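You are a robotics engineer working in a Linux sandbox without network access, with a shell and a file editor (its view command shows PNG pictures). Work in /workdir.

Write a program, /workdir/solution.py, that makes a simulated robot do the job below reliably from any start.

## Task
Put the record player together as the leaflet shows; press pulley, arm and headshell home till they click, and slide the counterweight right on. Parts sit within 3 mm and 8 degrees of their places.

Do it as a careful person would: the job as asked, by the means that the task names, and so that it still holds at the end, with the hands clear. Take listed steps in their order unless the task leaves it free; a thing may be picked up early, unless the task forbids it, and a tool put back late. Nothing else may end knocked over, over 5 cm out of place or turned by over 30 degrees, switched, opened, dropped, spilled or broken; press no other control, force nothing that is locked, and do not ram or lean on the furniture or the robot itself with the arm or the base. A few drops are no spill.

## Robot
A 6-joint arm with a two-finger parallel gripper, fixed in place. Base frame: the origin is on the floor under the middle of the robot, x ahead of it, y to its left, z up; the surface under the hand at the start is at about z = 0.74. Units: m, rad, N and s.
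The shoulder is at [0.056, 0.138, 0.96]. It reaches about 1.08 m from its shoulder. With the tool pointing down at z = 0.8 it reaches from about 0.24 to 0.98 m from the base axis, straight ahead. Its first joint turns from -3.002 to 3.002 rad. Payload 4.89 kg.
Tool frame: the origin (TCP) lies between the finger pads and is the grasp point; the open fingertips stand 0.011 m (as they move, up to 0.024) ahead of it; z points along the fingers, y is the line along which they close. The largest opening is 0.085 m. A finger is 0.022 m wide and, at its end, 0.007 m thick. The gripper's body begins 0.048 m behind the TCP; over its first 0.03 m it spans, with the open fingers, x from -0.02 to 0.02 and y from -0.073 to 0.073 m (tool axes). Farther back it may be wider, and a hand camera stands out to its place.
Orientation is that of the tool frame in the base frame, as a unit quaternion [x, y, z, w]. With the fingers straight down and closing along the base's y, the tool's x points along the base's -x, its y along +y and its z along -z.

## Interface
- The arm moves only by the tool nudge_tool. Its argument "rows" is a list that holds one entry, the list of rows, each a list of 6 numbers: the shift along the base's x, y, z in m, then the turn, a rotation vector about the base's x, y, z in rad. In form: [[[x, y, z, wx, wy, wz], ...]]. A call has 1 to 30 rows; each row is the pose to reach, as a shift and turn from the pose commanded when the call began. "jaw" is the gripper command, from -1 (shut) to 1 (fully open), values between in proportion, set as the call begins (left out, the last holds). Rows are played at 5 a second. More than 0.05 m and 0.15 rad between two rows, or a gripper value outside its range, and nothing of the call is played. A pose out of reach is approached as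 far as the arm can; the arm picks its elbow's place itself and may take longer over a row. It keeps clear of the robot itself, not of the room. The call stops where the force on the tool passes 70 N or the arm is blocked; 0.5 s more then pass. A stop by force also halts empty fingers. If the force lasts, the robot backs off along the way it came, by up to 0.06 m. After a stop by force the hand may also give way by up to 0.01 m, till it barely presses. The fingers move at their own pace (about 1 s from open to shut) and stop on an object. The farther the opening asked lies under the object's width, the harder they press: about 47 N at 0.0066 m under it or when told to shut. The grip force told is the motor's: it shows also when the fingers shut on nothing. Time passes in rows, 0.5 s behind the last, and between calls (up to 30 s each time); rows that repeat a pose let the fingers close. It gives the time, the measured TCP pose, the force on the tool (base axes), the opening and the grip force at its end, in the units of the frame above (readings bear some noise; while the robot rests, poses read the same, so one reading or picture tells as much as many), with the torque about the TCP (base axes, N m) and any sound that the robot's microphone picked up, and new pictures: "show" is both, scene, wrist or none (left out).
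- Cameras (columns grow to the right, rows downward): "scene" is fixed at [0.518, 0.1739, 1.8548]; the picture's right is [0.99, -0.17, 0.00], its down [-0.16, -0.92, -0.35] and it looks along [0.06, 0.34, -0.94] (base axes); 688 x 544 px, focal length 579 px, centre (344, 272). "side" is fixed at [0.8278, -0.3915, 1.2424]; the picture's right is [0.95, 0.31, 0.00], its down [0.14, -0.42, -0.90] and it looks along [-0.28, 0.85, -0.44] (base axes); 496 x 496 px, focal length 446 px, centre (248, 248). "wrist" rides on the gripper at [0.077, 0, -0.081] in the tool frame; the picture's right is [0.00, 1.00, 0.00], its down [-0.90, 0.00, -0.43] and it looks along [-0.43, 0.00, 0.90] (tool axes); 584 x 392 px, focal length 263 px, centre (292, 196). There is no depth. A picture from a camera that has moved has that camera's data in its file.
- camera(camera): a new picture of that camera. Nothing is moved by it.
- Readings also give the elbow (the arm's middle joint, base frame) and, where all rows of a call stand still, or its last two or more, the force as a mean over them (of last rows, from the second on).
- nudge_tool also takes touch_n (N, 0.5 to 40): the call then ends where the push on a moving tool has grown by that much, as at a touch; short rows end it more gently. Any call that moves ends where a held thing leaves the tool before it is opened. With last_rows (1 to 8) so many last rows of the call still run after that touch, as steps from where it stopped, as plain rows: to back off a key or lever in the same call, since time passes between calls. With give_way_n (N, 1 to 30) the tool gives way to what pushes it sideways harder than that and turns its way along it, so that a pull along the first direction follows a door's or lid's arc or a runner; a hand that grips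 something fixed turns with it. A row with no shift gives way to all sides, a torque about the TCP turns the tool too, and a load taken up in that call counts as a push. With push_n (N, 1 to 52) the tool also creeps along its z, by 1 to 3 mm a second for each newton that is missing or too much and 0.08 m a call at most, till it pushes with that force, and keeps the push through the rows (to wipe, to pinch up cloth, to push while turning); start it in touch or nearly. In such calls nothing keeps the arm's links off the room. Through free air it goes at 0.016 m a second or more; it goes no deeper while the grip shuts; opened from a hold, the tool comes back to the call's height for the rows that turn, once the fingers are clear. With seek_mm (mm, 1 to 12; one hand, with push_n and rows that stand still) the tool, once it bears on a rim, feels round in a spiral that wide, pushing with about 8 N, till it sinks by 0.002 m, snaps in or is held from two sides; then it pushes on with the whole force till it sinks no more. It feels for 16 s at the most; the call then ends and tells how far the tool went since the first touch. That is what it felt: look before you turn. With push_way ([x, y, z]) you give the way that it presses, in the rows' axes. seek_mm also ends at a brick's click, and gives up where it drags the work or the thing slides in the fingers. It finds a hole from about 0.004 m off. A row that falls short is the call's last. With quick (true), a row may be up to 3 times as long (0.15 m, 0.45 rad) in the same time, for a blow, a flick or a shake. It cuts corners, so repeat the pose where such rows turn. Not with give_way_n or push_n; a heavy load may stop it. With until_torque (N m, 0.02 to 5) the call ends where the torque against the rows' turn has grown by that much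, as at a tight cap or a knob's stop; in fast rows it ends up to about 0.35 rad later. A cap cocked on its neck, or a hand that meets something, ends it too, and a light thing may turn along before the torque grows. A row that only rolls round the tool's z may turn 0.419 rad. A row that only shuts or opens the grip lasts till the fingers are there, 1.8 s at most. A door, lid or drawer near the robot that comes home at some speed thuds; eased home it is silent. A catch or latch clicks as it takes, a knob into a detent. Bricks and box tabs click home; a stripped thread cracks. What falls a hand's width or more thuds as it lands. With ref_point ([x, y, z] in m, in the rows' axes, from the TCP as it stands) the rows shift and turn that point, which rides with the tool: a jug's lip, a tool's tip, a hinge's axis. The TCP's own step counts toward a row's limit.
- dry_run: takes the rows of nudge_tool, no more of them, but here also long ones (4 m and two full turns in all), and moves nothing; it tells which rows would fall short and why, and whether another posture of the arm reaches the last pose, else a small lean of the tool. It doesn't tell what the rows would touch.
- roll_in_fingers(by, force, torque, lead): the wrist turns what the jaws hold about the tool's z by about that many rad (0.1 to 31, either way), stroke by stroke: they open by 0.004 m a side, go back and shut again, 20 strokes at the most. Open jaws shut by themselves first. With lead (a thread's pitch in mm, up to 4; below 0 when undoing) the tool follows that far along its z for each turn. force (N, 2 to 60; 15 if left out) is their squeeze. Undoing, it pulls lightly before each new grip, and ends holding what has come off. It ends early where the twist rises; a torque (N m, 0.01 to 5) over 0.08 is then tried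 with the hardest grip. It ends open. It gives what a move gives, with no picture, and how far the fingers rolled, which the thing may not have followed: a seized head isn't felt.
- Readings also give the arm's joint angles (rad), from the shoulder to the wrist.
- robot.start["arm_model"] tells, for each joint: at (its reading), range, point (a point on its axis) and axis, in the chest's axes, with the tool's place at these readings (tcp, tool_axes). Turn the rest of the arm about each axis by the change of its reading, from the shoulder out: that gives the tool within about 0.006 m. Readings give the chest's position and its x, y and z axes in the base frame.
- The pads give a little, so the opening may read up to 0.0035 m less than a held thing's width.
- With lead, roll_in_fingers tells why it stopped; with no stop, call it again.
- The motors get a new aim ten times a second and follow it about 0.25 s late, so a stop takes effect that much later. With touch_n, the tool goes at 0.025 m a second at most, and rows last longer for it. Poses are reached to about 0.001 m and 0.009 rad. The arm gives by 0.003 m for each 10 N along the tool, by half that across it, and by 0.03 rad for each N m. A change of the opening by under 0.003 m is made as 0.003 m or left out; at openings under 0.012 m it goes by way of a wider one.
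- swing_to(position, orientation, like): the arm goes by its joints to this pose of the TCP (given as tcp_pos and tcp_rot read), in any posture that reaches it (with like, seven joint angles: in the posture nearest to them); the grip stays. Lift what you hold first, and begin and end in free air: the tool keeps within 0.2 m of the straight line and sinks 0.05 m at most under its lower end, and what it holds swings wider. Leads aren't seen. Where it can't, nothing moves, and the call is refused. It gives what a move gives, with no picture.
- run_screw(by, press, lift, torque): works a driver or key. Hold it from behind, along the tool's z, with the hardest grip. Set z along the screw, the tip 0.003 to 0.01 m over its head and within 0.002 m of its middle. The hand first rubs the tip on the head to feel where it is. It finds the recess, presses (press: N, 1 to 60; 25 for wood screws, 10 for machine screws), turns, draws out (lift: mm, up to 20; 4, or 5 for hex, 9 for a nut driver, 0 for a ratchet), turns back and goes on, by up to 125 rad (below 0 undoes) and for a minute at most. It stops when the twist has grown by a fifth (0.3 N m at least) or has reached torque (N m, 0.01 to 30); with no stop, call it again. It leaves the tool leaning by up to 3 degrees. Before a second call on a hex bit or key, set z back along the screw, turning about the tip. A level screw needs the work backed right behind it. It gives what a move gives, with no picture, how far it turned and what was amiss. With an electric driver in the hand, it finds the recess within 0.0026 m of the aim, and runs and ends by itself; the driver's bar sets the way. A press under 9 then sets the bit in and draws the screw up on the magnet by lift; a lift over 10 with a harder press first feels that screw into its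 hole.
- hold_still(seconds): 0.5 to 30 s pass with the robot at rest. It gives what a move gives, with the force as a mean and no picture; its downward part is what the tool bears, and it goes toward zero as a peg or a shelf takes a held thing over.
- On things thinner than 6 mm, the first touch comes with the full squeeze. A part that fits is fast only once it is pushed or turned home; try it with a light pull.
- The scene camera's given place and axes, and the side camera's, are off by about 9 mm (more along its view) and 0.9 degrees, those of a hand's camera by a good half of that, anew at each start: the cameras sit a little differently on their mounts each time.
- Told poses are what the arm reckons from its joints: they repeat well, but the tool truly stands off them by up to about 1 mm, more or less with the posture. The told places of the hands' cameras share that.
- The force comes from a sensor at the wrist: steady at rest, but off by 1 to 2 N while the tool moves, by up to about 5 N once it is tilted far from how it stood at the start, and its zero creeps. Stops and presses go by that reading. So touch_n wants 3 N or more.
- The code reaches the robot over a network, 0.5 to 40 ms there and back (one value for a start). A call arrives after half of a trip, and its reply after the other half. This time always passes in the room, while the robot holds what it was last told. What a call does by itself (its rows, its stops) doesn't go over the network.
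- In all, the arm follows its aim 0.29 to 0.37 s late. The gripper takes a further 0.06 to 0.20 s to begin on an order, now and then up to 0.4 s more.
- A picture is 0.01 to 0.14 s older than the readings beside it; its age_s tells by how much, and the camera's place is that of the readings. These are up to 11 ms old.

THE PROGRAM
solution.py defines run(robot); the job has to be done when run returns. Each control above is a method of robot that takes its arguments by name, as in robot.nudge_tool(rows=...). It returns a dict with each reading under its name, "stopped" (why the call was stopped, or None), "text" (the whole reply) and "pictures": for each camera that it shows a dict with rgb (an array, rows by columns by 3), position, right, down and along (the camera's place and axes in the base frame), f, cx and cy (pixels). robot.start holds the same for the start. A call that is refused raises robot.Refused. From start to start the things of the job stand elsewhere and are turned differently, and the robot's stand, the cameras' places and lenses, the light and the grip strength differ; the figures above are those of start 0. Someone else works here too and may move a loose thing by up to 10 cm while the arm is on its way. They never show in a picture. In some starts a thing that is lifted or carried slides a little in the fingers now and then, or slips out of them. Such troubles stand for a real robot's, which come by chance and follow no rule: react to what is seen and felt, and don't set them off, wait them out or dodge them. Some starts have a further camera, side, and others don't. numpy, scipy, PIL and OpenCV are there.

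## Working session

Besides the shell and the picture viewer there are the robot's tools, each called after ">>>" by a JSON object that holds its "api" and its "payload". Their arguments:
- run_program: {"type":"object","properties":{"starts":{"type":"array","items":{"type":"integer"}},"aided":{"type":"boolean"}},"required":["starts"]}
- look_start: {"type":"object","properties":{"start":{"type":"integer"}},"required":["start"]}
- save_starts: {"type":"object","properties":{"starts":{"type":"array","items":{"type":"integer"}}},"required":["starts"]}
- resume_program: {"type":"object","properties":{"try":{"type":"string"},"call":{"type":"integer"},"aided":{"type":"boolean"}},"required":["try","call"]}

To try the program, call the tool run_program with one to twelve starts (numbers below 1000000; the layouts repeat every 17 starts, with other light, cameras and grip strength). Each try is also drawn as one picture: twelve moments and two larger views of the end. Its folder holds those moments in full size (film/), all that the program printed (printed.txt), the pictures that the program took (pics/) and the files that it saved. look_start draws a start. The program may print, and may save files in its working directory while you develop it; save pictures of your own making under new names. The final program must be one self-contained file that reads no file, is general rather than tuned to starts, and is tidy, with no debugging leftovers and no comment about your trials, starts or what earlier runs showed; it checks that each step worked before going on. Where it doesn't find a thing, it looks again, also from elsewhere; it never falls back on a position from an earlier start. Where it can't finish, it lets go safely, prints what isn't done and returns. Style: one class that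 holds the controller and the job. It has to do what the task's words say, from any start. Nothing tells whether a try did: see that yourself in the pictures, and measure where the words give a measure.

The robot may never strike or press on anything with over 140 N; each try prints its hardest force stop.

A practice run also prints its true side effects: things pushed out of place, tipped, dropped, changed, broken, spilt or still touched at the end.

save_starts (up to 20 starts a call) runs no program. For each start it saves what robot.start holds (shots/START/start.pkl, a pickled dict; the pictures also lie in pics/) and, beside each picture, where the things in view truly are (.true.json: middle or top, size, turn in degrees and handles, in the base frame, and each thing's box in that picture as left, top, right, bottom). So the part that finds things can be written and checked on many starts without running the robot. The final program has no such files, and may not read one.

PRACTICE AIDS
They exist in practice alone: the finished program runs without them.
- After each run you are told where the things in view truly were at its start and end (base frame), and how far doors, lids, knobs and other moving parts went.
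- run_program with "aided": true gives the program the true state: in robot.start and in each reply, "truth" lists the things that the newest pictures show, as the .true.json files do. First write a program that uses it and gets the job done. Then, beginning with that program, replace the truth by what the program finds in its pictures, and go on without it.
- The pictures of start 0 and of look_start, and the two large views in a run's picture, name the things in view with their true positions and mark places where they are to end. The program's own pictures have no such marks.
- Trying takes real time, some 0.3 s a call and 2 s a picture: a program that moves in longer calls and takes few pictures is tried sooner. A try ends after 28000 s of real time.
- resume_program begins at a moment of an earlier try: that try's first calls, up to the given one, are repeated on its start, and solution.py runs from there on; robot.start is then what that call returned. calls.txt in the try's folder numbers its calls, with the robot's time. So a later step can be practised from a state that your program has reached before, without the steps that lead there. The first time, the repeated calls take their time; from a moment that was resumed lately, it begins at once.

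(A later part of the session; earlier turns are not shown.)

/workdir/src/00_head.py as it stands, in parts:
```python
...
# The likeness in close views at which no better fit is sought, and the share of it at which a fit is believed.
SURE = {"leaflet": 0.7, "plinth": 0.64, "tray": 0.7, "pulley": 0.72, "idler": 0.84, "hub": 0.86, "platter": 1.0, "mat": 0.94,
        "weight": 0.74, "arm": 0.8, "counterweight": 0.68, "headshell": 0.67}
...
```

```bash
cd /workdir; cat src/50_move.py
```

```text
    # ------------------------------------------------------------------ moving

    def note(self, reply):
        self.tool = shift(reply["tcp_pos"]) @ turn(Rotation.from_quat(reply["tcp_rot"]).as_rotvec())
        self.width, self.force = reply["grip_width"], np.array(reply["force"])
        if self.fitting and re.search("heard:.*(snap|click)", reply["text"]):
            self.clicked.add(self.fitting)
        return reply

    def nudge(self, rows, **options):
        """One call of the arm; it also notices when the held part is gone."""
        try:
            reply = self.note(self.robot.nudge_tool(rows=[np.asarray(rows, float).tolist()], **options))
            if self.held and reply["stopped"] and "touch_n" not in options:
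                self.note(self.robot.hold_still(seconds=1.0))
        except self.robot.Refused as refusal:
            raise Setback(f"a move was refused: {refusal}") from refusal
        if self.held and self.width < self.held_width - 4 * MM:
            name, self.held = self.held, None
            self.poses[name] = self.rested(name, self.tool @ inv(self.grip))
            self.dropped.add(name)
            raise Setback(f"the {name} slipped out of the fingers")
        return reply

    def follow(self, tools, step=0.04, **options):
        """Takes the tool along straight lines through the poses; returns why it stopped early, if it did."""
        rows, last = [], self.tool
        for tool in tools:
            twist = twist_between(last, tool)
            count = int(max(np.linalg.norm(twist[:3]) / step, np.linalg.norm(twist[3:]) / 0.12)) + 1
            rows += [twisted(last, twist * (index + 1) / count) for index in range(count)]
            last = tool
        for first in range(0, len(rows), 22):
            batch = rows[first:first + 22]
            reply = self.nudge([twist_between(self.tool, row) for row in batch], **options)
            if reply["stopped"]:
                return reply["stopped"]
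            if not options and np.linalg.norm(self.tool[:3, 3] - batch[-1][:3, 3]) > 0.008:
                return "it fell short"
        return None

    def move(self, *tools):
        """A move through free air, ending at rest; it is gentler with something in the hand."""
        why = self.follow([*tools, tools[-1]], 0.013 if self.held in ROLLING else 0.025 if self.held else 0.04)
        if why:
            raise Setback(f"a move was stopped: {why}")

    def carried_points(self):
        points = self.hand_points(round(self.width / 0.005) * 0.005)
        return np.vstack([points, apply(inv(self.grip), self.models[self.held].skin)]) if self.held else points

    def travel(self, goal):
        """Up, round the robot clear of everything, and down to the goal; a held part is kept low."""
        ends = np.array([self.within_reach(self.tool), goal])
        angles, offsets = self.joints(ends), ends[:, :3, 3] - self.shoulder
        if not np.isfinite(angles[1, 0]):
            raise Setback("the place is out of reach")
        for roll in (0.3, -0.3):
            if not np.isfinite(angles[0, 0]):
                angles[0] = self.joints(self.within_reach(self.tool @ turn(roll * Z)))
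        angles[0] = np.where(np.isfinite(angles[0]), angles[0], angles[1])
        radii, azimuths = np.hypot(*offsets.T[:2]), heading(offsets.T)
        count = int(max(np.linalg.norm(np.diff(offsets, axis=0)) / 0.035, abs(np.diff(angles[:, [0, 3, 4, 5]], axis=0)).max() / 0.1)) + 2
        level = []
        for share in np.linspace(0, 1, count):
            mix = np.array([1 - share, share])
            level.append(shift(self.shoulder * [1, 1, 0] + mix @ radii * np.array([np.cos(mix @ azimuths), np.sin(mix @ azimuths), 0]))
                         @ self.tool_turn(mix @ angles))
        heights = np.full(count, ends[:, 2, 3].min() if self.held else ends[:, 2, 3].max())
        while True:
            path = np.array([self.within_reach(shift(height * Z) @ tool) for height, tool in zip(heights, level)])
            tight = (self.clearance(path, self.carried_points(), (self.held,)) < 0.014) & (heights < 1.2)
            if not tight.any():
                break
            heights += 0.01 * (np.convolve(tight, np.ones(3))[1:-1] > 0)
            heights = np.minimum(np.maximum.accumulate(heights), np.maximum.accumulate(heights[::-1])[::-1])
        self.move(path[0], *path, path[-1], goal)

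    def set_jaws(self, width, rows=1):
        self.nudge(np.zeros((rows, 6)), jaw=float(np.clip(2 * width / OPEN - 1, -1, 1)))

    def creep(self, tool, force, step=2 * MM):
        """Moves slowly toward the pose until the tool bears on something; returns how far short it is."""
        way = unit(tool[:3, 3] - self.tool[:3, 3])
        self.follow([tool], step, touch_n=force)
        return (tool[:3, 3] - self.tool[:3, 3]) @ way

    def push(self, way, force, rows=8, **options):
        self.nudge(np.zeros((rows, 6)), push_n=force, push_way=way.tolist(), **options)

    def ease_off(self, way):
        """Takes the strain out of the arm after a push."""
        for _ in range(3):
            if -self.force @ way < 4:
                break
            self.nudge([np.r_[way * (self.force @ way) * 0.28 * MM, 0, 0, 0]] * 2)

    # ------------------------------------------------------------------ looking

    def picture(self):
        shot = self.robot.camera(camera="wrist")["pictures"]["wrist"]
        axes = Rotation.from_matrix(np.column_stack([shot["right"], shot["down"], shot["along"]]))
        view = SimpleNamespace(told=shift(shot["position"]) @ turn(axes.as_rotvec()), slack=np.zeros(3), tool=self.tool,
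                               focal=shot["f"], centre=np.array([shot["cx"], shot["cy"]]) - 0.5,
                               image=cv2.GaussianBlur(np.float32(shot["rgb"]), (0, 0), 0.6))
        view.free = self.uncovered(view, self.hand(self.width)[:-2], 5 if self.calibrated else 31)
        return view

    def uncovered(self, view, boxes, margin):
        """The pixels that lie clear of the picture's border and of these boxes of the hand."""
        covered = np.ones(view.image.shape[:2], np.uint8)
        covered[2:-2, 2:-2] = 0
        for box in boxes:
            corners = np.array(list(itertools.product(*zip(box.low, box.high))))
            pixels = self.project(view, apply(view.tool, corners)).clip(-3000, 3000)
            cv2.fillConvexPoly(covered, cv2.convexHull(np.int32(np.rint(pixels))), 1)
        return cv2.dilate(covered, np.ones((margin, margin))) == 0

    def in_free_air(self, tool, room):
        """The tool pose, raised until there is this much room round the hand and what it holds."""
        for _ in range(30):
            tool = self.within_reach(tool)
            if self.clearance(tool[None], self.carried_points(), (self.held,), 0.04)[0] > room:
                break
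            tool = shift(0.01 * Z) @ tool
        return tool

    def viewpoint(self, target, distance, yaw=0.0, slant=0.0, aside=(0, 0)):
        """A tool pose from which the camera sees the target; the yaw counts from facing outward."""
        frame = turn((heading(target - self.shoulder) + yaw) * Z)
        tool = frame @ turn(-slant * Y) @ DOWN
        tool[:3, 3] = target + apply(frame, [*aside, 0]) - apply(tool, LENS + distance * GAZE)
        return self.in_free_air(tool, 0.03)

    def look_as_held(self, tool, target, asides):
        """Pictures of the target with the hand turned as in the pose, so that the arm's small errors cancel."""
        level = shift(target - tool[:3, 3]) @ tool
        return self.look_from([self.in_free_air(level @ shift(-0.03, aside, -0.075), 0.016) for aside in asides])

    def look_from(self, tools):
        views = []
        for tool in tools:
            self.travel(tool)
            views.append(self.picture())
        return views

    def survey(self, lap):
        """Pictures of the whole table in two arcs; each further lap looks from other places."""
        tools = []
        for radius, height, slant, step, sign in ((0.5, 1.15, 0.2, 32, -1), (0.76, 1.11, 0, 23, 1)):
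            for azimuth in np.arange(-52 + 0.4 * (lap % 2) * step, 92, step)[::sign] * DEG:
                frame = shift(self.shoulder * [1, 1, 0]) @ turn(azimuth * Z)
                lower = 0.1 * min(lap, 1) * (radius < 0.6)
                tools.append(self.within_reach(frame @ shift(radius + lower, 0, height - 1.5 * lower) @ turn(slant * Y) @ DOWN))
        return self.look_from(tools)

    def inspect(self, name, rough):
        """Looks closely at the part from two or three sides; returns its best fit there, the likeness and the views."""
        model = self.models[name]
        place, distance = apply(rough, model.middle), np.clip(0.14 + 0.6 * model.size, 0.165, 0.3)
        tools = [self.viewpoint(place, distance, aside=aside * distance) for aside in np.array([(0.15, 0.42), (0.15, -0.42), (-0.1, 0)])]
        tools[:2] = sorted(tools[:2], key=lambda tool: np.linalg.norm(twist_between(self.tool, tool)[:3]))
        views = self.look_from(tools[:2])
        pose, likeness = self.match(name, [rough], views, 0.006)
        if likeness < SURE[name]:
            views += self.look_from(tools[2:])
            pose, likeness = self.match(name, self.guesses(name, place) + [pose], views, 0.02)
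        if name == "pulley" and likeness > 0.4:
            pose, likeness = self.tell_ends_apart(pose, views)
        elif name in SEATS and 0.25 < likeness < SURE[name]:
            pose, likeness = self.wiggle(name, pose, likeness, views)
        return *self.settled(name, pose, likeness, views), views

    def tell_ends_apart(self, pose, views):
        """Finds at which end the pulley's bore is, if need be by looking along it; returns the fit and its likeness."""
        middle = self.models["pulley"].middle
        if abs(pose[2, 2]) < 0.5:
            place = apply(pose, middle)
            yaw = (heading(pose[:3, 2]) - heading(place - self.shoulder) + np.pi / 2) % np.pi - np.pi / 2
            for side in (yaw, yaw - np.sign(yaw) * np.pi):
                views += self.look_from([self.viewpoint(place, 0.17, np.clip(side, -2.6, 2.6), 0.3)])
                pose = self.match("pulley", [pose], views, 0.003)[0]
                if abs(self.bore_down(pose, views)) > 0.3:
                    break
        if self.bore_down(pose, views) < 0:
            pose = pose @ shift(middle) @ turn(np.pi * Y) @ shift(-middle)
        return self.match("pulley", [pose], views, 0.0015)

    def search(self, name, views, rise=0):
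        """Likely poses of the part with their likeness, the most likely first, judged by distant views."""
        found = []
        for pose, score in [(pose, 1.3) for pose in self.homes(name)] + self.proposals(name, views, rise):
            near = self.best_views(name, pose, views, 5 if name == "leaflet" else 3)
            if near:
                for reach in (0.08, 0.03, 0.012) if name == "leaflet" else (0.02,):
                    pose, likeness = self.match(name, self.guesses(name, apply(pose, self.models[name].middle)), near, reach)
                if likeness > 0.3:
                    found.append((likeness + 0.5 * score, pose, likeness))
                if likeness > 0.7 and score > 1:
                    break
        return [entry[1:] for entry in sorted(found, key=lambda entry: -entry[0])]

    def spot(self, name, views, least):
        """Notes the most likely pose of the part in distant views, if its likeness is at least this; returns whether it is."""
        for pose, likeness in self.search(name, views)[:1]:
            if likeness > least:
                self.poses[name] = pose
        return name in self.poses

    def find(self, name):
        """Makes sure where the part is by a close look, searching ever wider if it is not where it was."""
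        self.set_jaws(OPEN)
        last = self.poses.get(name)
        if last is not None:
            if self.confirm(name, [(last, 1)]):
                return
            place = apply(last, self.models[name].middle)
            views = self.look_from([self.viewpoint(place, 0.3, aside=0.08 * np.array(aside)) for aside in ((1, 1), (1, -1), (-1, -1), (-1, 1))])
            if self.comb(name, views, 3):
                return
        if not any(self.comb(name, self.survey(lap), 6) for lap in range(2)):
            raise Impasse(f"the {name} is not to be seen")

    def comb(self, name, views, most):
        """Seeks the part in distant views, on the table and on the plinth, and has a close look at what turns up."""
        rises = (0, 0.045, 0.087) if name in self.brought or name in self.dropped else (0,)
        found = [self.search(name, views, rise) for rise in rises]
        found.sort(key=lambda entries: -entries[0][1] if entries else 0)
        return any(self.confirm(name, entries[:most]) for entries in found)

    def confirm(self, name, found):
        """Looks closely at these places in turn until the part is seen at one; returns whether it was."""
        for rough, _ in found:
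            pose, likeness, views = self.inspect(name, rough)
            if likeness > BELIEVED * SURE[name] and not self.is_another(name, pose):
                self.place_base(name, pose)
                self.review_neighbours(name, views)
                if name in self.brought and np.hypot(*self.misfit(name, pose)[:2]) < 0.015:
                    self.see_base(name, [pose] * len(views), views)
                return True
        return False

    def is_another(self, name, pose):
        """Whether a fit has merely fallen on some other loose part."""
        middle = apply(pose, self.models[name].middle)[None]
        return any(self.distance(other, self.poses[other], middle)[0] < 0 for other in SEATS
                   if other in self.poses and other not in (name, *SPOKED, *self.doubted, *self.brought))

    def review_neighbours(self, name, views):
        """Measures anew the loose things round the part; those that are no longer there come into doubt."""
        points = apply(self.poses[name], self.models[name].skin)
        for other, pose in self.poses.items():
            if other not in (name, "plinth", "leaflet", "stand", *self.done) and self.distance(other, pose, points).min() < 0.04:
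                pose = self.refine(other, pose, views, [0.0007, 0.0007, 0.0002, 0.001, 0.001, 0.004], (3, 2, 1.5, 1.5))
                if self.agreement(other, pose, views) > 0.25:
                    self.poses[other] = pose
                else:
                    self.doubted.add(other)

    def take_stock(self):
        """Surveys the table, sets the camera right on the plinth, and notes where everything lies."""
        for lap in range(3):
            views, self.poses = self.survey(lap), {}
            self.balance(views)
            self.map_table(views)
            if self.spot("plinth", views, 0.4) and self.spot("leaflet", views, 0.4) and self.set_camera():
                break
        else:
            raise Impasse("the plinth or the leaflet is not to be seen")
        self.spot("leaflet", views, 0.4)
        names = ("tray", "platter", "mat", "hub", "idler", "weight", "arm", "counterweight", "headshell", "pulley")
        for name in [name for name in names if not self.spot(name, views, 0.62)]:
            if not self.comb(name, views, 6):
                self.doubted.add(name)
        if all(name in self.poses for name in SPOKED):
            first, second = (self.poses[name][:3, 3] * [1, 1, 0] for name in SPOKED)
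            if abs(np.linalg.norm(second - first) - 0.216) < 0.01:
                self.poses["stand"] = shift((first + second) / 2 + self.table * Z) @ turn(heading(second - first) * Z)

    def set_camera(self):
        """Calibrates the camera on the plinth, seen from all round; returns whether that worked."""
        rough, self.mount = self.poses["plinth"], np.eye(4)
        views = self.look_from([self.viewpoint(rough[:3, 3] + 0.05 * Z, *view) for view in (
            (0.27, 0, -0.2), (0.25, 1.4, 0.1), (0.22, 2.6, -0.1), (0.22, 0, 0.3), (0.2, -1.4, 0), (0.25, -2.6, 0.2))])
        rough = max((self.sighting(rough @ turn(yaw * Z), view) for yaw in (0, np.pi) for view in views[:2]), key=lambda entry: entry[1])[0]
        plinth = self.calibrate(rough, [self.sighting(rough, view)[0] for view in views], views)
        self.calibrated = sum(self.agreement("plinth", plinth, [view]) > 0.5 for view in views) >= 5
        if self.calibrated:
            self.poses["plinth"], self.table = plinth, plinth[2, 3]
        else:
            self.mount = np.eye(4)
        return self.calibrated

    def sighting(self, rough, view):
        """Where the plinth seems to be in one view of a camera that is not yet set right, and how well that fits."""
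        shifts, ranked = np.mgrid[-40:41:1.6, -40:41:1.6, 0:1].reshape(3, -1).T * MM, []
        for rise, yaw in itertools.product(np.arange(-20, 21, 4) * MM, np.arange(-2, 3) * 1.2 * DEG):
            guess = shift(rise * Z) @ rough @ turn(yaw * Z)
            scores = self.likeness("plinth", guess, [view], shifts)
            ranked.append((scores.max(), shift(shifts[scores.argmax()]) @ guess))
        fits = [self.refine("plinth", guess, [view], [0.01, 0.01, 0.01, 0.015, 0.015, 0.03], (5, 4, 3, 2, 1.5))
                for _, guess in sorted(ranked, key=lambda entry: -entry[0])[:4]]
        return max(((pose, self.agreement("plinth", pose, [view])) for pose in fits), key=lambda entry: entry[1])
```

```bash
cd /workdir; cat src/60_job.py; cat dev/tail.py; cat build.py
```

```text
    # ------------------------------------------------------------------ handling

    def pick(self, name, plan):
        """Takes the part by the planned grip, after a last look, and lifts it clear."""
        self.set_jaws(plan.opening)
        grasp = plan.take @ plan.grip
        views = self.look_as_held(grasp, apply(grasp, self.fingertip(plan.width) * Z), (0.03, -0.03))
        pose = self.refine(name, plan.take, views, [0.002, 0.002, 0.0005, 0.002, 0.002, 0.03])
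        if self.likeness(name, pose, views)[0] < 0.6 * SURE[name] or np.linalg.norm(twist_between(plan.take, pose)[:3]) > 4 * MM:
            raise Setback(f"the {name} is not where it was")
        self.poses[name], plan.take, grasp = pose, pose, pose @ plan.grip
        above = self.in_free_air(grasp @ shift(0, 0, -0.035), 0.004)
        self.shunned.append(grasp)
        self.travel(above)
        if self.creep(grasp, 7, 3 * MM) > 2.5 * MM:
            self.move(above)
            raise Setback(f"the fingers met something on their way to the {name}")
        self.bite_deeper(name, plan)
        grip = inv(pose) @ self.tool
        self.set_jaws(0, rows=2)
        if not -4 * MM < self.width - plan.width < 2.5 * MM:
            self.set_jaws(plan.opening)
            self.move(above)
            raise Setback(f"the fingers did not close on the {name} as they should")
        self.shunned.pop()
        self.clicked.discard(name)
        self.held, self.held_width, self.grip = name, self.width, grip @ shift(0, (inv(grip) @ plan.grip)[1, 3], 0)
        self.move(self.within_reach(shift(0.025 * Z) @ self.tool))

    def bite_deeper(self, name, plan):
        """Improves a shallow grip by feeling on with the open fingers, as far as the ground allows."""
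        growth, points = self.fingertip(plan.width) - self.fingertip(plan.opening), self.hand_points(plan.width + 4 * MM)
        for extra in (3 * MM, 1.5 * MM):
            grip = plan.grip @ shift(0, 0, extra)
            if (plan.bite + extra < 8 * MM and self.clearance((plan.leave @ grip)[None], points, (name,))[0] > -MM
                    and self.distance(name, np.eye(4), apply(grip, points)).min() > 0.5 * MM):
                touched = self.creep(plan.take @ grip @ shift(0, 0, growth), 4, 0.6 * MM) > 0.4 * MM
                self.move(self.tool @ shift(0, 0, -growth - 0.3 * MM * touched))
                return

    def see_in_hand(self, views):
        """Measures how the held part sits in the fingers, where it may have slid, swung or, if it is a rod, rolled."""
        name, fronts = self.held, self.hand(self.width)[:-2]
        for box in fronts:
            box.low[0] = box.high[0] if box.high[2] > -0.03 else box.low[0]
        views = [SimpleNamespace(**{**vars(view), "told": inv(view.tool) @ view.told, "free": self.uncovered(view, fronts, 3)})
                 for view in views]
        pads, middle = shift(0, 0, self.fingertip(self.width) - 4 * MM), shift(self.models[name].middle)
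        roll = 0.05 if self.held_width < THIN else 0.003
        first = pose = self.refine(name, inv(self.grip), views, [0.0006, 0.0004, 0.0003, roll, 0.01, 0.004], (3, 2, 1.5, 1.5), pads)
        likeness = self.likeness(name, pose, views)[0]
        shifts, ranked = np.mgrid[-9:10, 0:1, -6:16].reshape(3, -1).T * MM, []
        for swing in np.arange(-36, 37, 4) * DEG:
            swung = pads @ turn(swing * Y) @ inv(pads) @ pose
            scores = self.likeness(name, swung, views, shifts) - 4 * np.linalg.norm(shifts, axis=1) - 0.1 * abs(swing)
            ranked.append((scores.max(), shift(shifts[scores.argmax()]) @ swung))
        for _, guess in sorted(ranked, key=lambda entry: -entry[0])[:3]:
            guess = self.refine(name, guess, views, [0.001, 0.0004, 0.001, roll, 0.04, 0.004], (2.5, 2, 1.5, 1.5), pads)
            change = twist_between(first @ middle, guess @ middle)
            merit = self.likeness(name, guess, views)[0] - 0.06 - 15 * np.linalg.norm(change[:3]) - 0.2 * abs(change[4])
            if merit > likeness:
                pose, likeness = guess, merit
        self.grip = inv(pose)
        return likeness

    def see_base(self, name, poses, views):
        """Measures anew what the part sits on, with the part in the way at these poses; returns whether that is still there."""
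        base = SEATS[name].on
        doubt = [0.0003, 0.0003, 0.00015, 0.0002, 0.0002, 0.004] if base == "plinth" else [0.0006, 0.0006, 0.0006, 0.005, 0.001, 0.01]
        for pose, view in zip(poses, views):
            view.free &= ~self.silhouette(name, pose, view)
        seat_frame = self.poses[base] @ shift(SEATS[name].pose[:3, 3])
        pose = self.refine(base, self.poses[base], views, doubt, (4, 3, 2, 1.5, 1.5), seat_frame)
        if self.agreement(base, pose, views) < 0.28:
            self.doubted.add(base)
            return False
        seen = self.poses[name]
        self.place_base(base, pose)
        self.poses[name] = seen
        return True

    def silhouette(self, name, pose, view):
        height, width = view.free.shape
        pixels = np.mgrid[1:height:3, 1:width:3][::-1].transpose(1, 2, 0)
        eye = apply(inv(pose), self.camera_pose(view)[:3, 3])
        met = self.cast(name, eye, self.rays(view, pixels).reshape(-1, 3) @ pose[:3, :3])[1].reshape(pixels.shape[:2]) >= 0
        return cv2.resize(cv2.dilate(np.uint8(met), np.ones((3, 3))), (width, height), interpolation=cv2.INTER_NEAREST) > 0

    def place_base(self, name, pose):
        """Notes a thing's new pose, and that of the parts that ride on it."""
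        change = pose @ inv(self.poses.get(name, pose))
        for other in self.done:
            if name in ("plinth", SEATS[other].on) and other in self.poses:
                self.poses[other] = change @ self.poses[other]
        self.poses[name] = pose

    def let_go(self, opening):
        """Opens the fingers and draws them back."""
        self.poses[self.held], self.held = self.tool @ inv(self.grip), None
        self.set_jaws(opening)
        self.move(self.within_reach(self.tool @ shift(0, 0, -0.045)))

    def put_down(self, pose, opening):
        """Lowers the held part until it rests at about this pose, and leaves it."""
        self.travel(self.in_free_air(shift(0.018 * Z) @ pose @ self.grip, 0.008))
        self.see_in_hand([self.picture()])
        self.creep(shift(-5 * MM * Z) @ pose @ self.grip, 4, 1.5 * MM)
        self.let_go(opening)

    def put_in(self, name, plan):
        """Brings the held part to its seat, feels it in and lets go."""
        spec = SEATS[name]
        relative = inv(self.poses[spec.on]) @ shift(spec.short * self.way_in(name)) @ plan.leave
        self.brought.add(name)
        for _ in range(3):
            end = self.poses[spec.on] @ relative @ self.grip
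            mouth = self.seat_pose(name)[:3, 3] - spec.mouth * self.way_in(name)
            views = self.look_as_held(end, mouth, (0.045, -0.045, 0))
            self.see_in_hand(views)
            if not self.see_base(name, [view.tool @ inv(self.grip) for view in views], views):
                break
            way, end = self.way_in(name), self.poses[spec.on] @ relative @ self.grip
            nearly = (shift(-(spec.short + 2 * MM) * way) @ end)[None]
            if not self.effort(nearly, self.width) < np.inf or self.clearance(nearly, self.hand_points(plan.width), (name,)) < -MM:
                raise Setback(f"the {name} has slid too far in the fingers")
            self.travel(shift(-(spec.entry + 5 * MM) * way) @ end)
            self.fitting = name
            if (self.peck_in if self.held_width < THIN else self.feel_in)(spec, end, way):
                self.let_go(plan.release)
                return
            self.move(shift(((end - self.tool)[:3, 3] @ way - spec.entry - 8 * MM) * way) @ self.tool)
        self.doubted.add(spec.on)
        self.shunned.append(end)
        raise Setback(f"the {name} does not go in")

    def feel_in(self, spec, end, way):
        """Slides the held part in toward the tool pose end; returns whether it got far enough."""
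        def short():
            return (end - self.tool)[:3, 3] @ way

        self.move(shift(-(spec.entry + 5 * MM) * way) @ end)
        self.creep(shift(4 * MM * way) @ end, 6, 1.5 * MM)
        if short() > spec.entry + 4.5 * MM:
            return False
        if short() > max(spec.entry - 3 * MM, spec.short):
            self.push(way, 7, 4)
        if short() > max(spec.entry - 3 * MM, spec.short):
            self.push(way, 10, 3, seek_mm=3)
        elif short() > spec.short + 1.2 * MM:
            self.push(way, 12, 15)
        if spec.clicks and spec.on == "arm":
            for force in (9, 13, 17, 21):
                if self.held not in self.clicked and -2 * MM < short() < 4 * MM:
                    self.push(way, force)
        self.ease_off(way)
        astray = np.linalg.norm(np.cross((end - self.tool)[:3, 3], way)) > 4.5 * MM
        return self.held in self.clicked or (short() < max(spec.short + 2.5 * MM, 0.4 * spec.entry) and not astray)

    def peck_in(self, spec, end, way):
        """Like feel_in, for a weak grip: it tries places in widening rings, with light touches and no rubbing."""
        rim, aim, ahead = spec.entry + 3 * MM, end, heading(end[:3, :3] @ GAZE)
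        for radius, count in ((0, 1), (1.2 * MM, 6), (2.4 * MM, 12)):
            for angle in sorted(np.arange(count) * 2 * np.pi / count, key=lambda angle: abs(np.sin(angle))):
                last, aim = aim, shift(apply(turn((ahead + angle) * Z), radius * X)) @ end
                self.move(*(shift(-(rim + 2 * MM) * way) @ tool for tool in (last, aim)))
                rim = spec.entry - 5 * MM + self.creep(shift(-(spec.entry - 5 * MM) * way) @ aim, 3.5, 0.4 * MM)
                if rim < spec.entry - 3.5 * MM:
                    self.creep(shift(-spec.short * way) @ aim, 3.5, 0.5 * MM)
                    return True
        return False

    def fingertips_on(self, name, spots, slide=np.zeros(3)):
        """The roomiest tool pose with the shut fingertips on one of the spots, from which they can slide so far."""
        tools = np.array([shift(spot) @ turn(yaw * DEG * Z) @ turn(-slant * DEG * Y) @ DOWN @ shift(0, 0, -self.fingertip(0))
                          for spot in spots for yaw in range(0, 360, 15) for slant in (0, 10, 20)])
        room = np.min([self.clearance(shift(share * slide) @ tools, self.hand_points(0), (name,)) for share in (0, 0.5, 1)], 0)
        costs = np.where(room > 0, self.effort(tools, 0) - 20 * room, np.inf)
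        return tools[costs.argmin()] if costs.min() < np.inf else None

    def press(self, name):
        """Presses the part down with the shut fingertips until it clicks."""
        tool = self.fingertips_on(name, [apply(self.poses[name], self.models[name].skin[:, 2].max() * Z)])
        self.presses += 1
        if tool is None:
            raise Setback(f"there is no room to press the {name}")
        self.set_jaws(0)
        self.travel(shift(0.012 * Z) @ tool)
        self.fitting = name
        self.creep(shift(-8 * MM * Z) @ tool, 5)
        for force in (15, 28, 40, 52):
            if name not in self.clicked:
                self.push(-Z, force)
        self.ease_off(-Z)
        self.move(shift(0.03 * Z) @ tool)

    def drag(self, name):
        """Draws a part that cannot be gripped where it lies toward more room, with the shut fingertips on its top."""
        pose, skin = self.poses[name], apply(self.poses[name], self.models[name].skin)
        top, options = skin[skin[:, 2] > skin[:, 2].max() - MM].mean(0), []
        for yaw, length in itertools.product(range(0, 360, 30), (0.015, 0.03)):
            slide = apply(turn(yaw * DEG * Z), length * X)
            if min(self.room(skin + share * slide + MM * Z, (name,)).min() for share in (0.3, 0.6, 1)) > -0.5 * MM:
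                there = self.rested(name, shift(slide) @ pose)
                gain = np.isfinite(self.stances(name, there).least).mean() - 3 * abs(there[2, 3] - pose[2, 3])
                options.append((gain + 0.05 * self.chance.random() - 0.3 * (np.linalg.norm(top + slide - self.shoulder) - 0.6) ** 2, slide))
        spots = [top + [x, y, 0] for x in (0, -5 * MM, 5 * MM) for y in (0, -5 * MM, 5 * MM)]
        for _, slide in sorted(options, key=lambda entry: -entry[0]):
            tool = self.fingertips_on(name, spots, slide)
            if tool is not None:
                self.set_jaws(0)
                self.travel(shift(0.012 * Z) @ tool)
                self.creep(shift(-5 * MM * Z) @ tool, 3.5, MM)
                self.nudge([np.r_[share * slide, 0, 0, 0] for share in np.linspace(0, 1, 12)], push_n=4, push_way=(-Z).tolist())
                self.move(shift(0.03 * Z) @ self.tool)
                self.poses[name] = shift(0.7 * slide) @ pose
                return
        raise Impasse(f"there is no way to grip the {name}")

    def misfit(self, name, pose):
        """How far the pose is from the part's seat: along the way in, across it, and in angle."""
        goal, way = self.seat_pose(name), self.way_in(name)
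        offset = goal[:3, 3] - pose[:3, 3]
        if name in ROUND:
            angle = angle_between(pose[:3, 2], goal[:3, 2])
            angle = min(angle, np.pi - angle) if name == "counterweight" else angle
        else:
            angle = min(np.linalg.norm(twist_between(pose, alike)[3:]) for alike in self.alikes(name, goal))
        return offset @ way, np.linalg.norm(np.cross(offset, way)), angle

    def is_home(self, name):
        along, across, angle = self.misfit(name, self.poses[name])
        if name in self.clicked:
            return np.hypot(along, across) < 3.5 * MM and angle < 6 * DEG
        return -2.5 * MM < along < 1.8 * MM and across < 2.2 * MM and angle < 5 * DEG and (self.presses > 1 or not SEATS[name].clicks)

    def is_ready_to_press(self, name):
        """Whether the part stands on its shaft or in its hole, and the arm's tube in line with the fork."""
        spec, (along, across, angle) = SEATS[name], self.misfit(name, self.poses[name])
        in_line = name != "arm" or abs(apply(inv(self.seat_pose(name)) @ self.poses[name], -0.1 * Y)[0]) < 2 * MM
        return (spec.clicks and spec.on == "plinth" and self.presses < 2 and in_line
                and -2.5 * MM < along < spec.entry - 2 * MM and across < 2.2 * MM and angle < 6 * DEG)

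    # ------------------------------------------------------------------ the job

    def clear_doubts(self):
        """Looks again for whatever may have been moved."""
        for name in [name for name in SOLIDS if name in self.doubted]:
            try:
                self.find(name)
            except Impasse as impasse:
                print(f"Going on, though {impasse}.")
        self.doubted.clear()

    def advance(self, name):
        """Looks at the part and does the next thing that it needs; returns whether it is home."""
        self.clear_doubts()
        self.find(name)
        self.clear_doubts()
        if self.is_home(name):
            return True
        if self.is_ready_to_press(name):
            self.press(name)
            return False
        plan, in_seat = self.next_move(name)
        if not plan:
            self.drag(name)
            return False
        self.pick(name, plan)
        self.presses = 0
        try:
            if in_seat:
                self.put_in(name, plan)
            else:
                self.put_down(plan.leave, plan.release)
        except Setback:
            if self.held:
                self.relax()
                self.put_down(plan.take, plan.opening)
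            raise
        return False

    def relax(self):
        """Gets the hand off whatever it bears on, and a little higher."""
        if np.linalg.norm(self.force) > 12:
            self.ease_off(-unit(self.force))
        outward = (self.tool[:3, 3] - self.shoulder) * [1, 1, 0]
        cramped = np.linalg.norm(outward) < 0.45 and self.tool[2, 3] > self.table + 0.12
        self.follow([self.within_reach(shift(0.02 * Z + 0.04 * cramped * unit(outward)) @ self.tool)])

    def set_aside(self):
        """Lowers whatever is still held onto a bare place, or failing that right where it is, and lets go."""
        if self.held:
            pose = self.tool @ inv(self.grip)
            try:
                for spot in self.free_spots(self.held)[:1]:
                    there = self.rested(self.held, shift(spot - apply(pose, self.models[self.held].middle)) @ pose)
                    self.put_down(there, min(self.held_width + 0.016, OPEN))
            except Setback as setback:
                print(f"No bare place was reached: {setback}.")
        if self.held:
            self.creep(shift((self.table - self.tool[2, 3]) * Z) @ self.tool, 4, 4 * MM)
            self.let_go(min(self.held_width + 0.016, OPEN))

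    def install(self, name):
        """Works on one part until it is home or the tries are used up; returns whether it is home."""
        self.presses, self.shunned, tries = 0, [], 16
        while tries > 0:
            self.fitting, tries = None, tries - 1
            try:
                if self.advance(name):
                    return True
            except Setback as setback:
                print(f"Setback with the {name}: {setback}.")
                tries -= 5 * isinstance(setback, Impasse)
                self.relax()
                self.set_aside()
        return False

    def assemble(self):
        """Does the job, looks it over, and leaves the hand clear."""
        try:
            self.take_stock()
            for name in SEATS:
                if not self.install(name):
                    break
                self.done.append(name)
            else:
                self.done = [name for name in SEATS if name not in ("weight", "arm", "counterweight") or self.install(name)]
        except Setback as setback:
            print(f"Stopping: {setback}.")
        try:
            self.set_aside()
            self.travel(self.within_reach(shift(0.45, 0.1, 1.1) @ DOWN))
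        except Setback as setback:
            print(f"The hand is not parked: {setback}.")
        missing = [name for name in SEATS if name not in self.done]
        print(f"Not in place: {', '.join(missing)}." if missing else "The record player is assembled.")


# ---- dev instrumentation
import pickle, time, os, sys, json
np.set_printoptions(precision=1, suppress=True, linewidth=170)
TN={'plinth':'walnut plinth','tray':'parts board','pulley':'motor pulley','idler':'idler wheel','hub':'spindle hub','platter':'spoked platter','mat':'cork mat','weight':'spindle weight','arm':'pickup arm','counterweight':'counterweight','headshell':'headshell','leaflet':'record player leaflet'}
class Wrap:
    def __init__(s,r): s.r=r; s.n=0; s.start=r.start; s.Refused=r.Refused; s.truth={}; s.log=open('log.txt','w'); s.t=0; s.T={}; s.N={}
    def __getattr__(s,k):
        f=getattr(s.r,k)
        def g(**a):
            s.n+=1; t0=time.time(); d=f(**a); s.T[k]=s.T.get(k,0)+time.time()-t0; s.N[k]=s.N.get(k,0)+1; s.t=d.get('time') or s.t
            for x in d.get('truth') or []: s.truth[x['name']]=x
            if k!='camera':
                extra=[l for l in d['text'].split('\n') if not re.fullmatch('stops so far: [^|]*',l) and not l.startswith(('time','tcp_','force:','moment','grip_w','finger_f','joint','elbow','chest','truth','mean '))]
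                o={q:w for q,w in a.items() if q not in('rows','push_way')}
                extra=[e.replace('the force on the tool changed by as much as was asked; the commanded pose now lies on the row\'s line, as far along as the tool got','touch') for e in extra]
                if 'jaw' in o or 'touch_n' in o and len(extra)<2 and all(e.endswith('touch') for e in extra): o={}; extra=[e for e in extra if not e.endswith('touch')]
                if o or extra: s.log.write('  #%d t%.0f %s n%d p%s F%s w%.1f %s\n'%(s.n,s.t,o,len(a.get('rows',[[]])[0]),np.array(d['tcp_pos'])*1e3,np.array(d['force']),d['grip_width']*1e3,' | '.join(extra)[:330])); s.log.flush()
            return d
        return g
def tw(a,b): return twist_between(a,b)*[1e3,1e3,1e3,57.3,57.3,57.3]
KEEP=('mount','calibrated','grey','table','table_top','bare','poses','done','held','grip','clicked','presses','brought','dropped','doubted')
class Dev(Assembler):
    def L(s,*a): s.robot.log.write('#%d t%.0f '%(s.robot.n,s.robot.t)+' '.join(str(x) for x in a)+'\n'); s.robot.log.flush()
    def save(s,tag,views,items):
        pickle.dump(dict(views=[{k:(np.uint8(w) if k=='image' else w) for k,w in vars(v).items() if k not in('paints','edges')} for v in views],items=items,mount=s.mount,grey=s.grey,poses=dict(s.poses),table=s.table,truth=dict(s.robot.truth),grip=s.grip),open('d_%03d_%s.pk'%(s.robot.n,tag),'wb'))
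    def terr(s,n,P):
        t=s.robot.truth.get(TN[n])
        return '' if t is None else 'truth d%s tilt %s'%((apply(P,s.models[n].middle)-t['centre'])*1e3,t['tilt'])
    def herr(s,tool,g):
        t=s.robot.truth.get(TN[s.held])
        if t is None: return ''
        f=lambda g:(apply(tool@inv(g),s.models[s.held].middle)-t['centre'])@tool[:3,:3]*1e3
        return 'tool-frame err was%s now%s tilt %s est %.0f'%(f(g),f(s.grip),t['tilt'],np.arccos(np.clip((tool@inv(s.grip))[2,2],-1,1))/DEG)
    def look_from(s,tools):
        s.views=super().look_from(tools); return s.views
    def survey(s,lap):
        r=super().survey(lap); s.L('survey',lap); s.save('survey',r,[]); return r
    def spot(s,n,views,least):
        r=super().spot(n,views,least)
        if not r: s.L('spot none',n)
        return r
    def take_stock(s):
        if RESUME:
            vars(s).update(pickle.load(open(RESUME,'rb'))); s.skip=list(s.done)
            if not isinstance(s.clicked,set): s.clicked={'pulley','arm'}&set(s.done)
            return
        super().take_stock(); s.L('stock',tw(np.eye(4),s.mount),round(s.table,4),s.doubted)
    def inspect(s,n,place):
        P,l,W=super().inspect(n,place); s.L('inspect',n,'%.2f'%l,apply(P,s.models[n].middle)*1e3,'up',P[2,:3].round(2).tolist(),s.terr(n,P),*(['misfit',np.array(s.misfit(n,P))*[1e3,1e3,57.3]] if n in SEATS and SEATS[n].on in s.poses and s.misfit(n,P)[1]<.02 else [])); s.save('insp_'+n,W,[(n,P)]); return P,l,W
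    def next_move(s,n):
        t0=time.time(); p,i=super().next_move(n)
        if not p: s.L('NOPLAN',n,'%.0fs'%(time.time()-t0)); return p,i
        s.seat=i; s.L('plan',n,'grip',(inv(p.grip)[:3,3]*1e3).round(),'b%.0f'%(p.bite*1e3),'cost %.1f slants %d %d w%.0f o%.0f r%.0f seat %d %.0fs'%(p.cost,*[np.arccos(np.clip(-(x@p.grip)[2,2],-1,1))/DEG for x in(p.take,p.leave)],p.width*1e3,p.opening*1e3,p.release*1e3,i,time.time()-t0)); return p,i
    def pick(s,n,p):
        if s.drops is None: s.drops=dict(DROPS); s.rng=np.random.default_rng(int(abs(s.robot.start['tcp_pos'][0]*1e4))+os.getpid())
        s.fuse=None
        try:
            super().pick(n,p)
            if s.drops.get(n,0)>0 and s.seat: s.fuse=s.rng.uniform(.02,.12) if s.rng.random()<.5 else s.rng.uniform(.07,.5)
        finally: s.L('pick',n,'l %.2f'%s.likeness(n,s.poses[n],s.views)[0],'w %.1f'%(s.shut*1e3)); s.save('pick_'+n,s.views,[(n,s.poses[n])])
    def see_in_hand(s,views):
        g=s.grip; l=super().see_in_hand(views); s.L('inhand','%.2f'%l,tw(inv(g),inv(s.grip)),s.herr(views[-1].tool,g)); s.save('hand_'+s.held,views[-1:],[(s.held,views[-1].tool@inv(s.grip))]); return l
    def see_base(s,m,poses,views):
        n=SEATS[m].on; P=s.poses[n]; r=super().see_base(m,poses,views); s.L('base',n,'%.2f'%s.agreement(n,s.poses[n],views),tw(P,s.poses[n]),'' if s.held else 'then misfit %s'%(np.array(s.misfit(m,s.poses[m]))*[1e3,1e3,57.3]))
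        if s.held or not r: s.save('base_'+n,views,[(n,s.poses[n])])
        return r
    def set_jaws(s,w,rows=1):
        super().set_jaws(w,rows)
        if rows==2: s.shut=s.width
    shut=0
    def drag(s,n):
        s.L('DRAG',n); super().drag(n); s.L('dragged')
    drops=None; fuse=None
    def nudge(s,rows,**o):
        rows=np.asarray(rows,float)
        if s.held and s.fuse is not None and not o:
            at=s.tool[:3,3]+rows[:,:3]; d=np.cumsum(np.linalg.norm(np.diff(np.vstack([s.tool[:3,3],at]),axis=0),axis=1))
            if d[-1]>s.fuse:
                k=int((d>s.fuse).argmax()); s.fuse=None; T=s.tool; goals=[twisted(T,r) for r in rows]
                if k: super().nudge(rows[:k])
                s.L('TESTDROP',s.held,s.tool[:3,3]*1e3); n=s.held; s.held=None; s.drops[n]-=1
                super().nudge([twist_between(s.tool,g) for g in goals[k:k+2]],jaw=float(min(1,2*(s.width+.012)/OPEN-1)))
                super().nudge(np.zeros((4,6))); s.held=n; return super().nudge(np.zeros((2,6)),jaw=-1)
            s.fuse-=d[-1]
        return super().nudge(rows,**o)
    def clear_doubts(s):
        if s.doubted: s.L('DOUBT',s.doubted)
        super().clear_doubts()
    def creep(s,*a,**k):
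        r=super().creep(*a,**k); s.L('creep short %.1f'%(r*1e3),s.force); return r
    def install(s,n):
        if RESUME and n in s.skip: s.skip.remove(n); s.done.remove(n); return True
        return super().install(n)
    def advance(s,n):
        pickle.dump({k:getattr(s,k) for k in KEEP},open('state_%03d_%s.pk'%(s.robot.n,n),'wb'))
        try: return super().advance(n)
        except Setback as e: s.L('SETBACK',e); raise
def run(robot):
    t0=time.time(); d=Dev(Wrap(robot))
    try: d.assemble()
    finally: d.L('END',d.done,'real %.0f'%(time.time()-t0),{k:(d.robot.N[k],round(x)) for k,x in d.robot.T.items()})
import glob,sys,os
s=open('/workdir/src/00_head.py').read().rstrip()+"\n\n\nclass Assembler:\n"+"\n\n".join(open(f).read().rstrip() for f in sorted(glob.glob('/workdir/src/[1-8]*.py')))+"\n"
if len(sys.argv)>1:
    s+=open('/workdir/dev/tail.py').read()+"\nRESUME=%r\nDROPS=%s\n"%(sys.argv[2] if len(sys.argv)>2 else None,os.environ.get('DROPS','{}'))
else: s+='\n\ndef run(robot):\n    Assembler(robot).assemble()\n'
open('/workdir/solution.py','w').write(s); compile(s,'solution.py','exec')
```

```bash
cd /workdir; sed -i 's/"hub": 0.86/"hub": 0.82/' src/00_head.py; python3 build.py dev; cat dev/br.sh dev/lg.sh
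```

```text
#!/bin/bash
# brief log: only the unusual lines
for d in /workdir/runs/$1*; do echo "== $d"; python3 - $d <<'P'
import sys,re
L=open(sys.argv[1]+'/log.txt').read().split('\n')
for l in L:
    keep=any(k in l for k in('SETBACK','END','seek','stopped','Traceback','NOPLAN','DRAG','TESTDROP','DOUBT')) or 'survey' in l and not l.startswith('#25 ')
    m=re.search(r'inspect (\w+) (\S+)',l)
    if m and float(m[2])<.6: keep=True
    m=re.search(r'plan \w+ cost (\S+)',l)
    if m and float(m[1])>1.2: keep=True
    m=re.search(r'inhand (\S+) \[(.*?)\]',l)
    if m and (float(m[1])<.45 or max(abs(float(x)) for x in m[2].split())>1.6): keep=True
    m=re.search(r'base \w+ (\S+) \[(.*?)\]',l)
    if m and (float(m[1])<.45 or max(abs(float(x)) for x in m[2].split())>1.2): keep=True
    m=re.search(r'misfit \[(.*?)\]',l)
    if m and any(abs(float(x))>t for x,t in zip(m[1].split(),(1.3,1.3,2.5))): keep=True
    if keep: print(re.sub(r' +',' ',l)[:260])
print('snaps',sum('snap' in l for l in L))
P
done
#!/bin/bash
# lg.sh RUN FROM TO : compact log between call numbers
awk -v a=$2 -v b=$3 '{n=$1; sub("#","",n); if(n+0>=a&&n+0<=b) print}' /workdir/runs/$1*/log.txt | sed -E 's/ +/ /g; s/-0\. /0 /g; s/0\. /0 /g; s/tool-frame err//; s/; the commanded pose.*//; s/ t[0-9]+ / /' | cut -c1-${4:-170}
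```

>>> {"api": "run_program", "payload": {"starts": [57,58,59,60,63], "aided": true}}

```text
start 57: the program ran to its end; ended at 788 s after 403 calls; force stops 0; side effects: none; picture: runs/017_start57/film.png
truly, at the start (base frame, m): walnut plinth middle [0.512, 0.015, 0.793], turned 174.0 degrees; spoked platter middle [0.516, 0.343, 0.775], turned -84.0 degrees; cork mat middle [0.731, 0.365, 0.771], turned -84.0 degrees; spindle hub middle [0.913, -0.287, 0.767], turned 147.0 degrees; idler wheel middle [0.584, -0.25, 0.763], turned -90.0 degrees; spindle weight middle [0.769, -0.216, 0.767], turned -4.0 degrees; counterweight middle [0.738, -0.326, 0.766], turned -90.0 degrees; motor pulley middle [0.463, -0.139, 0.747], turned 177.0 degrees; pickup arm middle [0.707, -0.434, 0.758], turned -33.0 degrees; headshell middle [0.581, -0.332, 0.759], turned -90.0 degrees; parts board middle [0.638, -0.325, 0.762], turned -90.0 degrees
truly, at the end (base frame, m): walnut plinth middle [0.512, 0.015, 0.793], turned 174.0 degrees; spoked platter middle [0.551, 0.011, 0.819], turned 174.0 degrees; cork mat middle [0.552, 0.011, 0.825], turned 174.0 degrees; spindle hub middle [0.552, 0.011, 0.813], turned 171.0 degrees; idler wheel middle [0.578, -0.021, 0.806], turned -103.0 degrees; spindle weight middle [0.551, 0.011, 0.844], turned 5.0 degrees; counterweight middle [0.395, -0.061, 0.844], turned 174.0 degrees; motor pulley middle [0.595, -0.042, 0.805], turned -160.0 degrees; pickup arm middle [0.403, 0.009, 0.834], turned 174.0 degrees; headshell middle [0.408, 0.119, 0.841], turned 174.0 degrees
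The record player is assembled.

start 58: the program ran to its end; ended at 752 s after 378 calls; force stops 0; side effects: none; picture: runs/017_start58/film.png
truly, at the start (base frame, m): walnut plinth middle [0.504, 0.317, 0.793], turned -134.0 degrees; spoked platter middle [0.242, 0.49, 0.775], turned -50.0 degrees; cork mat middle [0.408, 0.628, 0.771], turned -50.0 degrees; spindle hub middle [0.822, 0.188, 0.777], turned -10.0 degrees; idler wheel middle [0.732, 0.105, 0.763], turned -57.0 degrees; spindle weight middle [0.789, 0.353, 0.757], turned -7.0 degrees; counterweight middle [0.903, 0.126, 0.766], turned -57.0 degrees; motor pulley middle [0.725, 0.218, 0.747], turned 50.0 degrees; pickup arm middle [0.875, 0.031, 0.759], turned -62.0 degrees; headshell middle [0.775, 0.036, 0.759], turned -57.0 degrees; peg stand middle [0.325, 0.559, 0.76], turned -50.0 degrees
truly, at the end (base frame, m): walnut plinth middle [0.504, 0.317, 0.793], turned -134.0 degrees; spoked platter middle [0.532, 0.344, 0.819], turned -135.0 degrees; cork mat middle [0.532, 0.344, 0.825], turned -135.0 degrees; spindle hub middle [0.532, 0.345, 0.813], turned 5.0 degrees; idler wheel middle [0.573, 0.345, 0.806], turned -48.0 degrees; spindle weight middle [0.532, 0.344, 0.844], turned 1.0 degrees; counterweight middle [0.491, 0.178, 0.844], turned -134.0 degrees; motor pulley middle [0.601, 0.346, 0.805], turned 66.0 degrees; pickup arm middle [0.441, 0.227, 0.834], turned -134.0 degrees; headshell middle [0.357, 0.299, 0.841], turned -134.0 degrees
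The record player is assembled.

start 59: the program ran to its end; ended at 1062 s after 490 calls; force stops 0; side effects: none; picture: runs/017_start59/film.png
truly, at the start (base frame, m): walnut plinth middle [0.514, 0.564, 0.793], turned -55.0 degrees; spoked platter middle [0.255, 0.729, 0.775], turned -39.0 degrees; cork mat middle [0.392, 0.896, 0.771], turned -39.0 degrees; spindle hub middle [0.638, 0.351, 0.777], turned -6.0 degrees; idler wheel middle [0.686, 0.408, 0.763], turned -46.0 degrees; spindle weight middle [0.815, 0.56, 0.767], turned -63.0 degrees; counterweight middle [0.85, 0.463, 0.766], turned -46.0 degrees; motor pulley middle [0.586, 0.26, 0.747], turned -29.0 degrees; pickup arm middle [0.897, 0.31, 0.754], turned 33.0 degrees; headshell middle [0.742, 0.348, 0.759], turned -46.0 degrees
truly, at the end (base frame, m): walnut plinth middle [0.514, 0.564, 0.793], turned -55.0 degrees; spoked platter middle [0.492, 0.596, 0.819], turned -55.0 degrees; cork mat middle [0.492, 0.597, 0.825], turned -55.0 degrees; spindle hub middle [0.492, 0.597, 0.813], turned 45.0 degrees; idler wheel middle [0.498, 0.638, 0.806], turned -2.0 degrees; spindle weight middle [0.492, 0.596, 0.844], turned -42.0 degrees; counterweight middle [0.85, 0.463, 0.766], turned -46.0 degrees; motor pulley middle [0.503, 0.665, 0.805], turned 6.0 degrees; pickup arm middle [0.897, 0.31, 0.754], turned 34.0 degrees; headshell middle [0.742, 0.349, 0.759], turned -46.0 degrees
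Setback with the pulley: the fingers did not close on the pulley as they should.
Setback with the idler: the idler slipped out of the fingers.
Setback with the arm: the fingers met something on their way to the arm.
Setback with the arm: the fingers met something on their way to the arm.
Setback with the arm: the fingers met something on their way to the arm.
Setback with the arm: the place is out of reach.
Setback with the arm: the place is out of reach.
Setback with the arm: the place is out of reach.
Setback with the arm: the place is out of reach.
Setback with the arm: the place is out of reach.
Setback with the arm: the place is out of reach.
Setback with the arm: the place is out of reach.
Setback with the arm: the place is out of reach.
Setback with the arm: the place is out of reach.
Setback with the arm: the place is out of reach.
Setback with the arm: the place is out of reach.
Setback with the arm: the place is out of reach.
Setback with the arm: the place is out of reach.
Not in place: arm, counterweight, headshell.

start 60: the program ran to its end; ended at 1813 s after 846 calls; force stops 0; side effects: none; picture: runs/017_start60/film.png
truly, at the start (base frame, m): walnut plinth middle [0.524, 0.473, 0.793], turned -48.0 degrees; spoked platter middle [0.219, 0.653, 0.775], turned -39.0 degrees; cork mat middle [0.353, 0.822, 0.771], turned -39.0 degrees; spindle hub middle [0.819, 0.495, 0.767], turned -2.0 degrees; idler wheel middle [0.674, 0.302, 0.763], turned -44.0 degrees; spindle weight middle [0.787, 0.415, 0.767], turned -44.0 degrees; counterweight middle [0.835, 0.362, 0.766], turned -44.0 degrees; motor pulley middle [0.488, 0.177, 0.747], turned -25.0 degrees; pickup arm middle [0.864, 0.219, 0.758], turned -56.0 degrees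; headshell middle [0.732, 0.244, 0.759], turned -44.0 degrees
truly, at the end (base frame, m): walnut plinth middle [0.544, 0.495, 0.793], turned -40.0 degrees; spoked platter middle [0.513, 0.521, 0.819], turned -128.0 degrees; cork mat middle [0.513, 0.521, 0.825], turned -128.0 degrees; spindle hub middle [0.513, 0.521, 0.813], turned 36.0 degrees; idler wheel middle [0.509, 0.561, 0.806], turned 41.0 degrees; spindle weight middle [0.513, 0.521, 0.844], turned -10.0 degrees; counterweight middle [0.694, 0.497, 0.843], turned -46.0 degrees; motor pulley middle [0.507, 0.589, 0.805], turned 25.0 degrees; pickup arm middle [0.636, 0.443, 0.838], turned -46.0 degrees; headshell middle [0.67, -0.022, 0.749], turned 95.0 degrees
Setback with the headshell: the headshell does not go in.
Not in place: headshell.

start 63: the program ran to its end; ended at 1639 s after 784 calls; force stops 0; side effects: none; picture: runs/017_start63/film.png
truly, at the start (base frame, m): walnut plinth middle [0.585, -0.048, 0.793], turned -2.0 degrees; spoked platter middle [0.53, 0.279, 0.775], turned -92.0 degrees; cork mat middle [0.746, 0.271, 0.771], turned -92.0 degrees; spindle hub middle [0.776, -0.537, 0.767], turned -86.0 degrees; idler wheel middle [0.606, -0.276, 0.763], turned -83.0 degrees; spindle weight middle [0.818, -0.251, 0.765], turned 167.0 degrees; counterweight middle [0.769, -0.331, 0.766], turned -83.0 degrees; motor pulley middle [0.416, -0.201, 0.747], turned 49.0 degrees; pickup arm middle [0.717, -0.413, 0.771], turned -83.0 degrees; headshell middle [0.614, -0.357, 0.759], turned -83.0 degrees; record player leaflet middle [0.968, -0.089, 0.873], turned -88.0 degrees
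truly, at the end (base frame, m): walnut plinth middle [0.585, -0.048, 0.793], turned -2.0 degrees; spoked platter middle [0.545, -0.047, 0.819], turned 178.0 degrees; cork mat middle [0.545, -0.047, 0.825], turned 178.0 degrees; spindle hub middle [0.545, -0.047, 0.813], turned -73.0 degrees; idler wheel middle [0.516, -0.016, 0.806], turned -93.0 degrees; spindle weight middle [0.545, -0.047, 0.844], turned 175.0 degrees; counterweight middle [0.769, -0.331, 0.766], turned -83.0 degrees; motor pulley middle [0.498, 0.004, 0.805], turned 77.0 degrees; pickup arm middle [0.693, -0.035, 0.85], turned 177.0 degrees; headshell middle [0.614, -0.357, 0.759], turned -83.0 degrees; peg stand middle [0.638, 0.275, 0.76], turned -92.0 degrees
Setback with the arm: the arm slipped out of the fingers.
Not in place: arm, counterweight, headshell.
```

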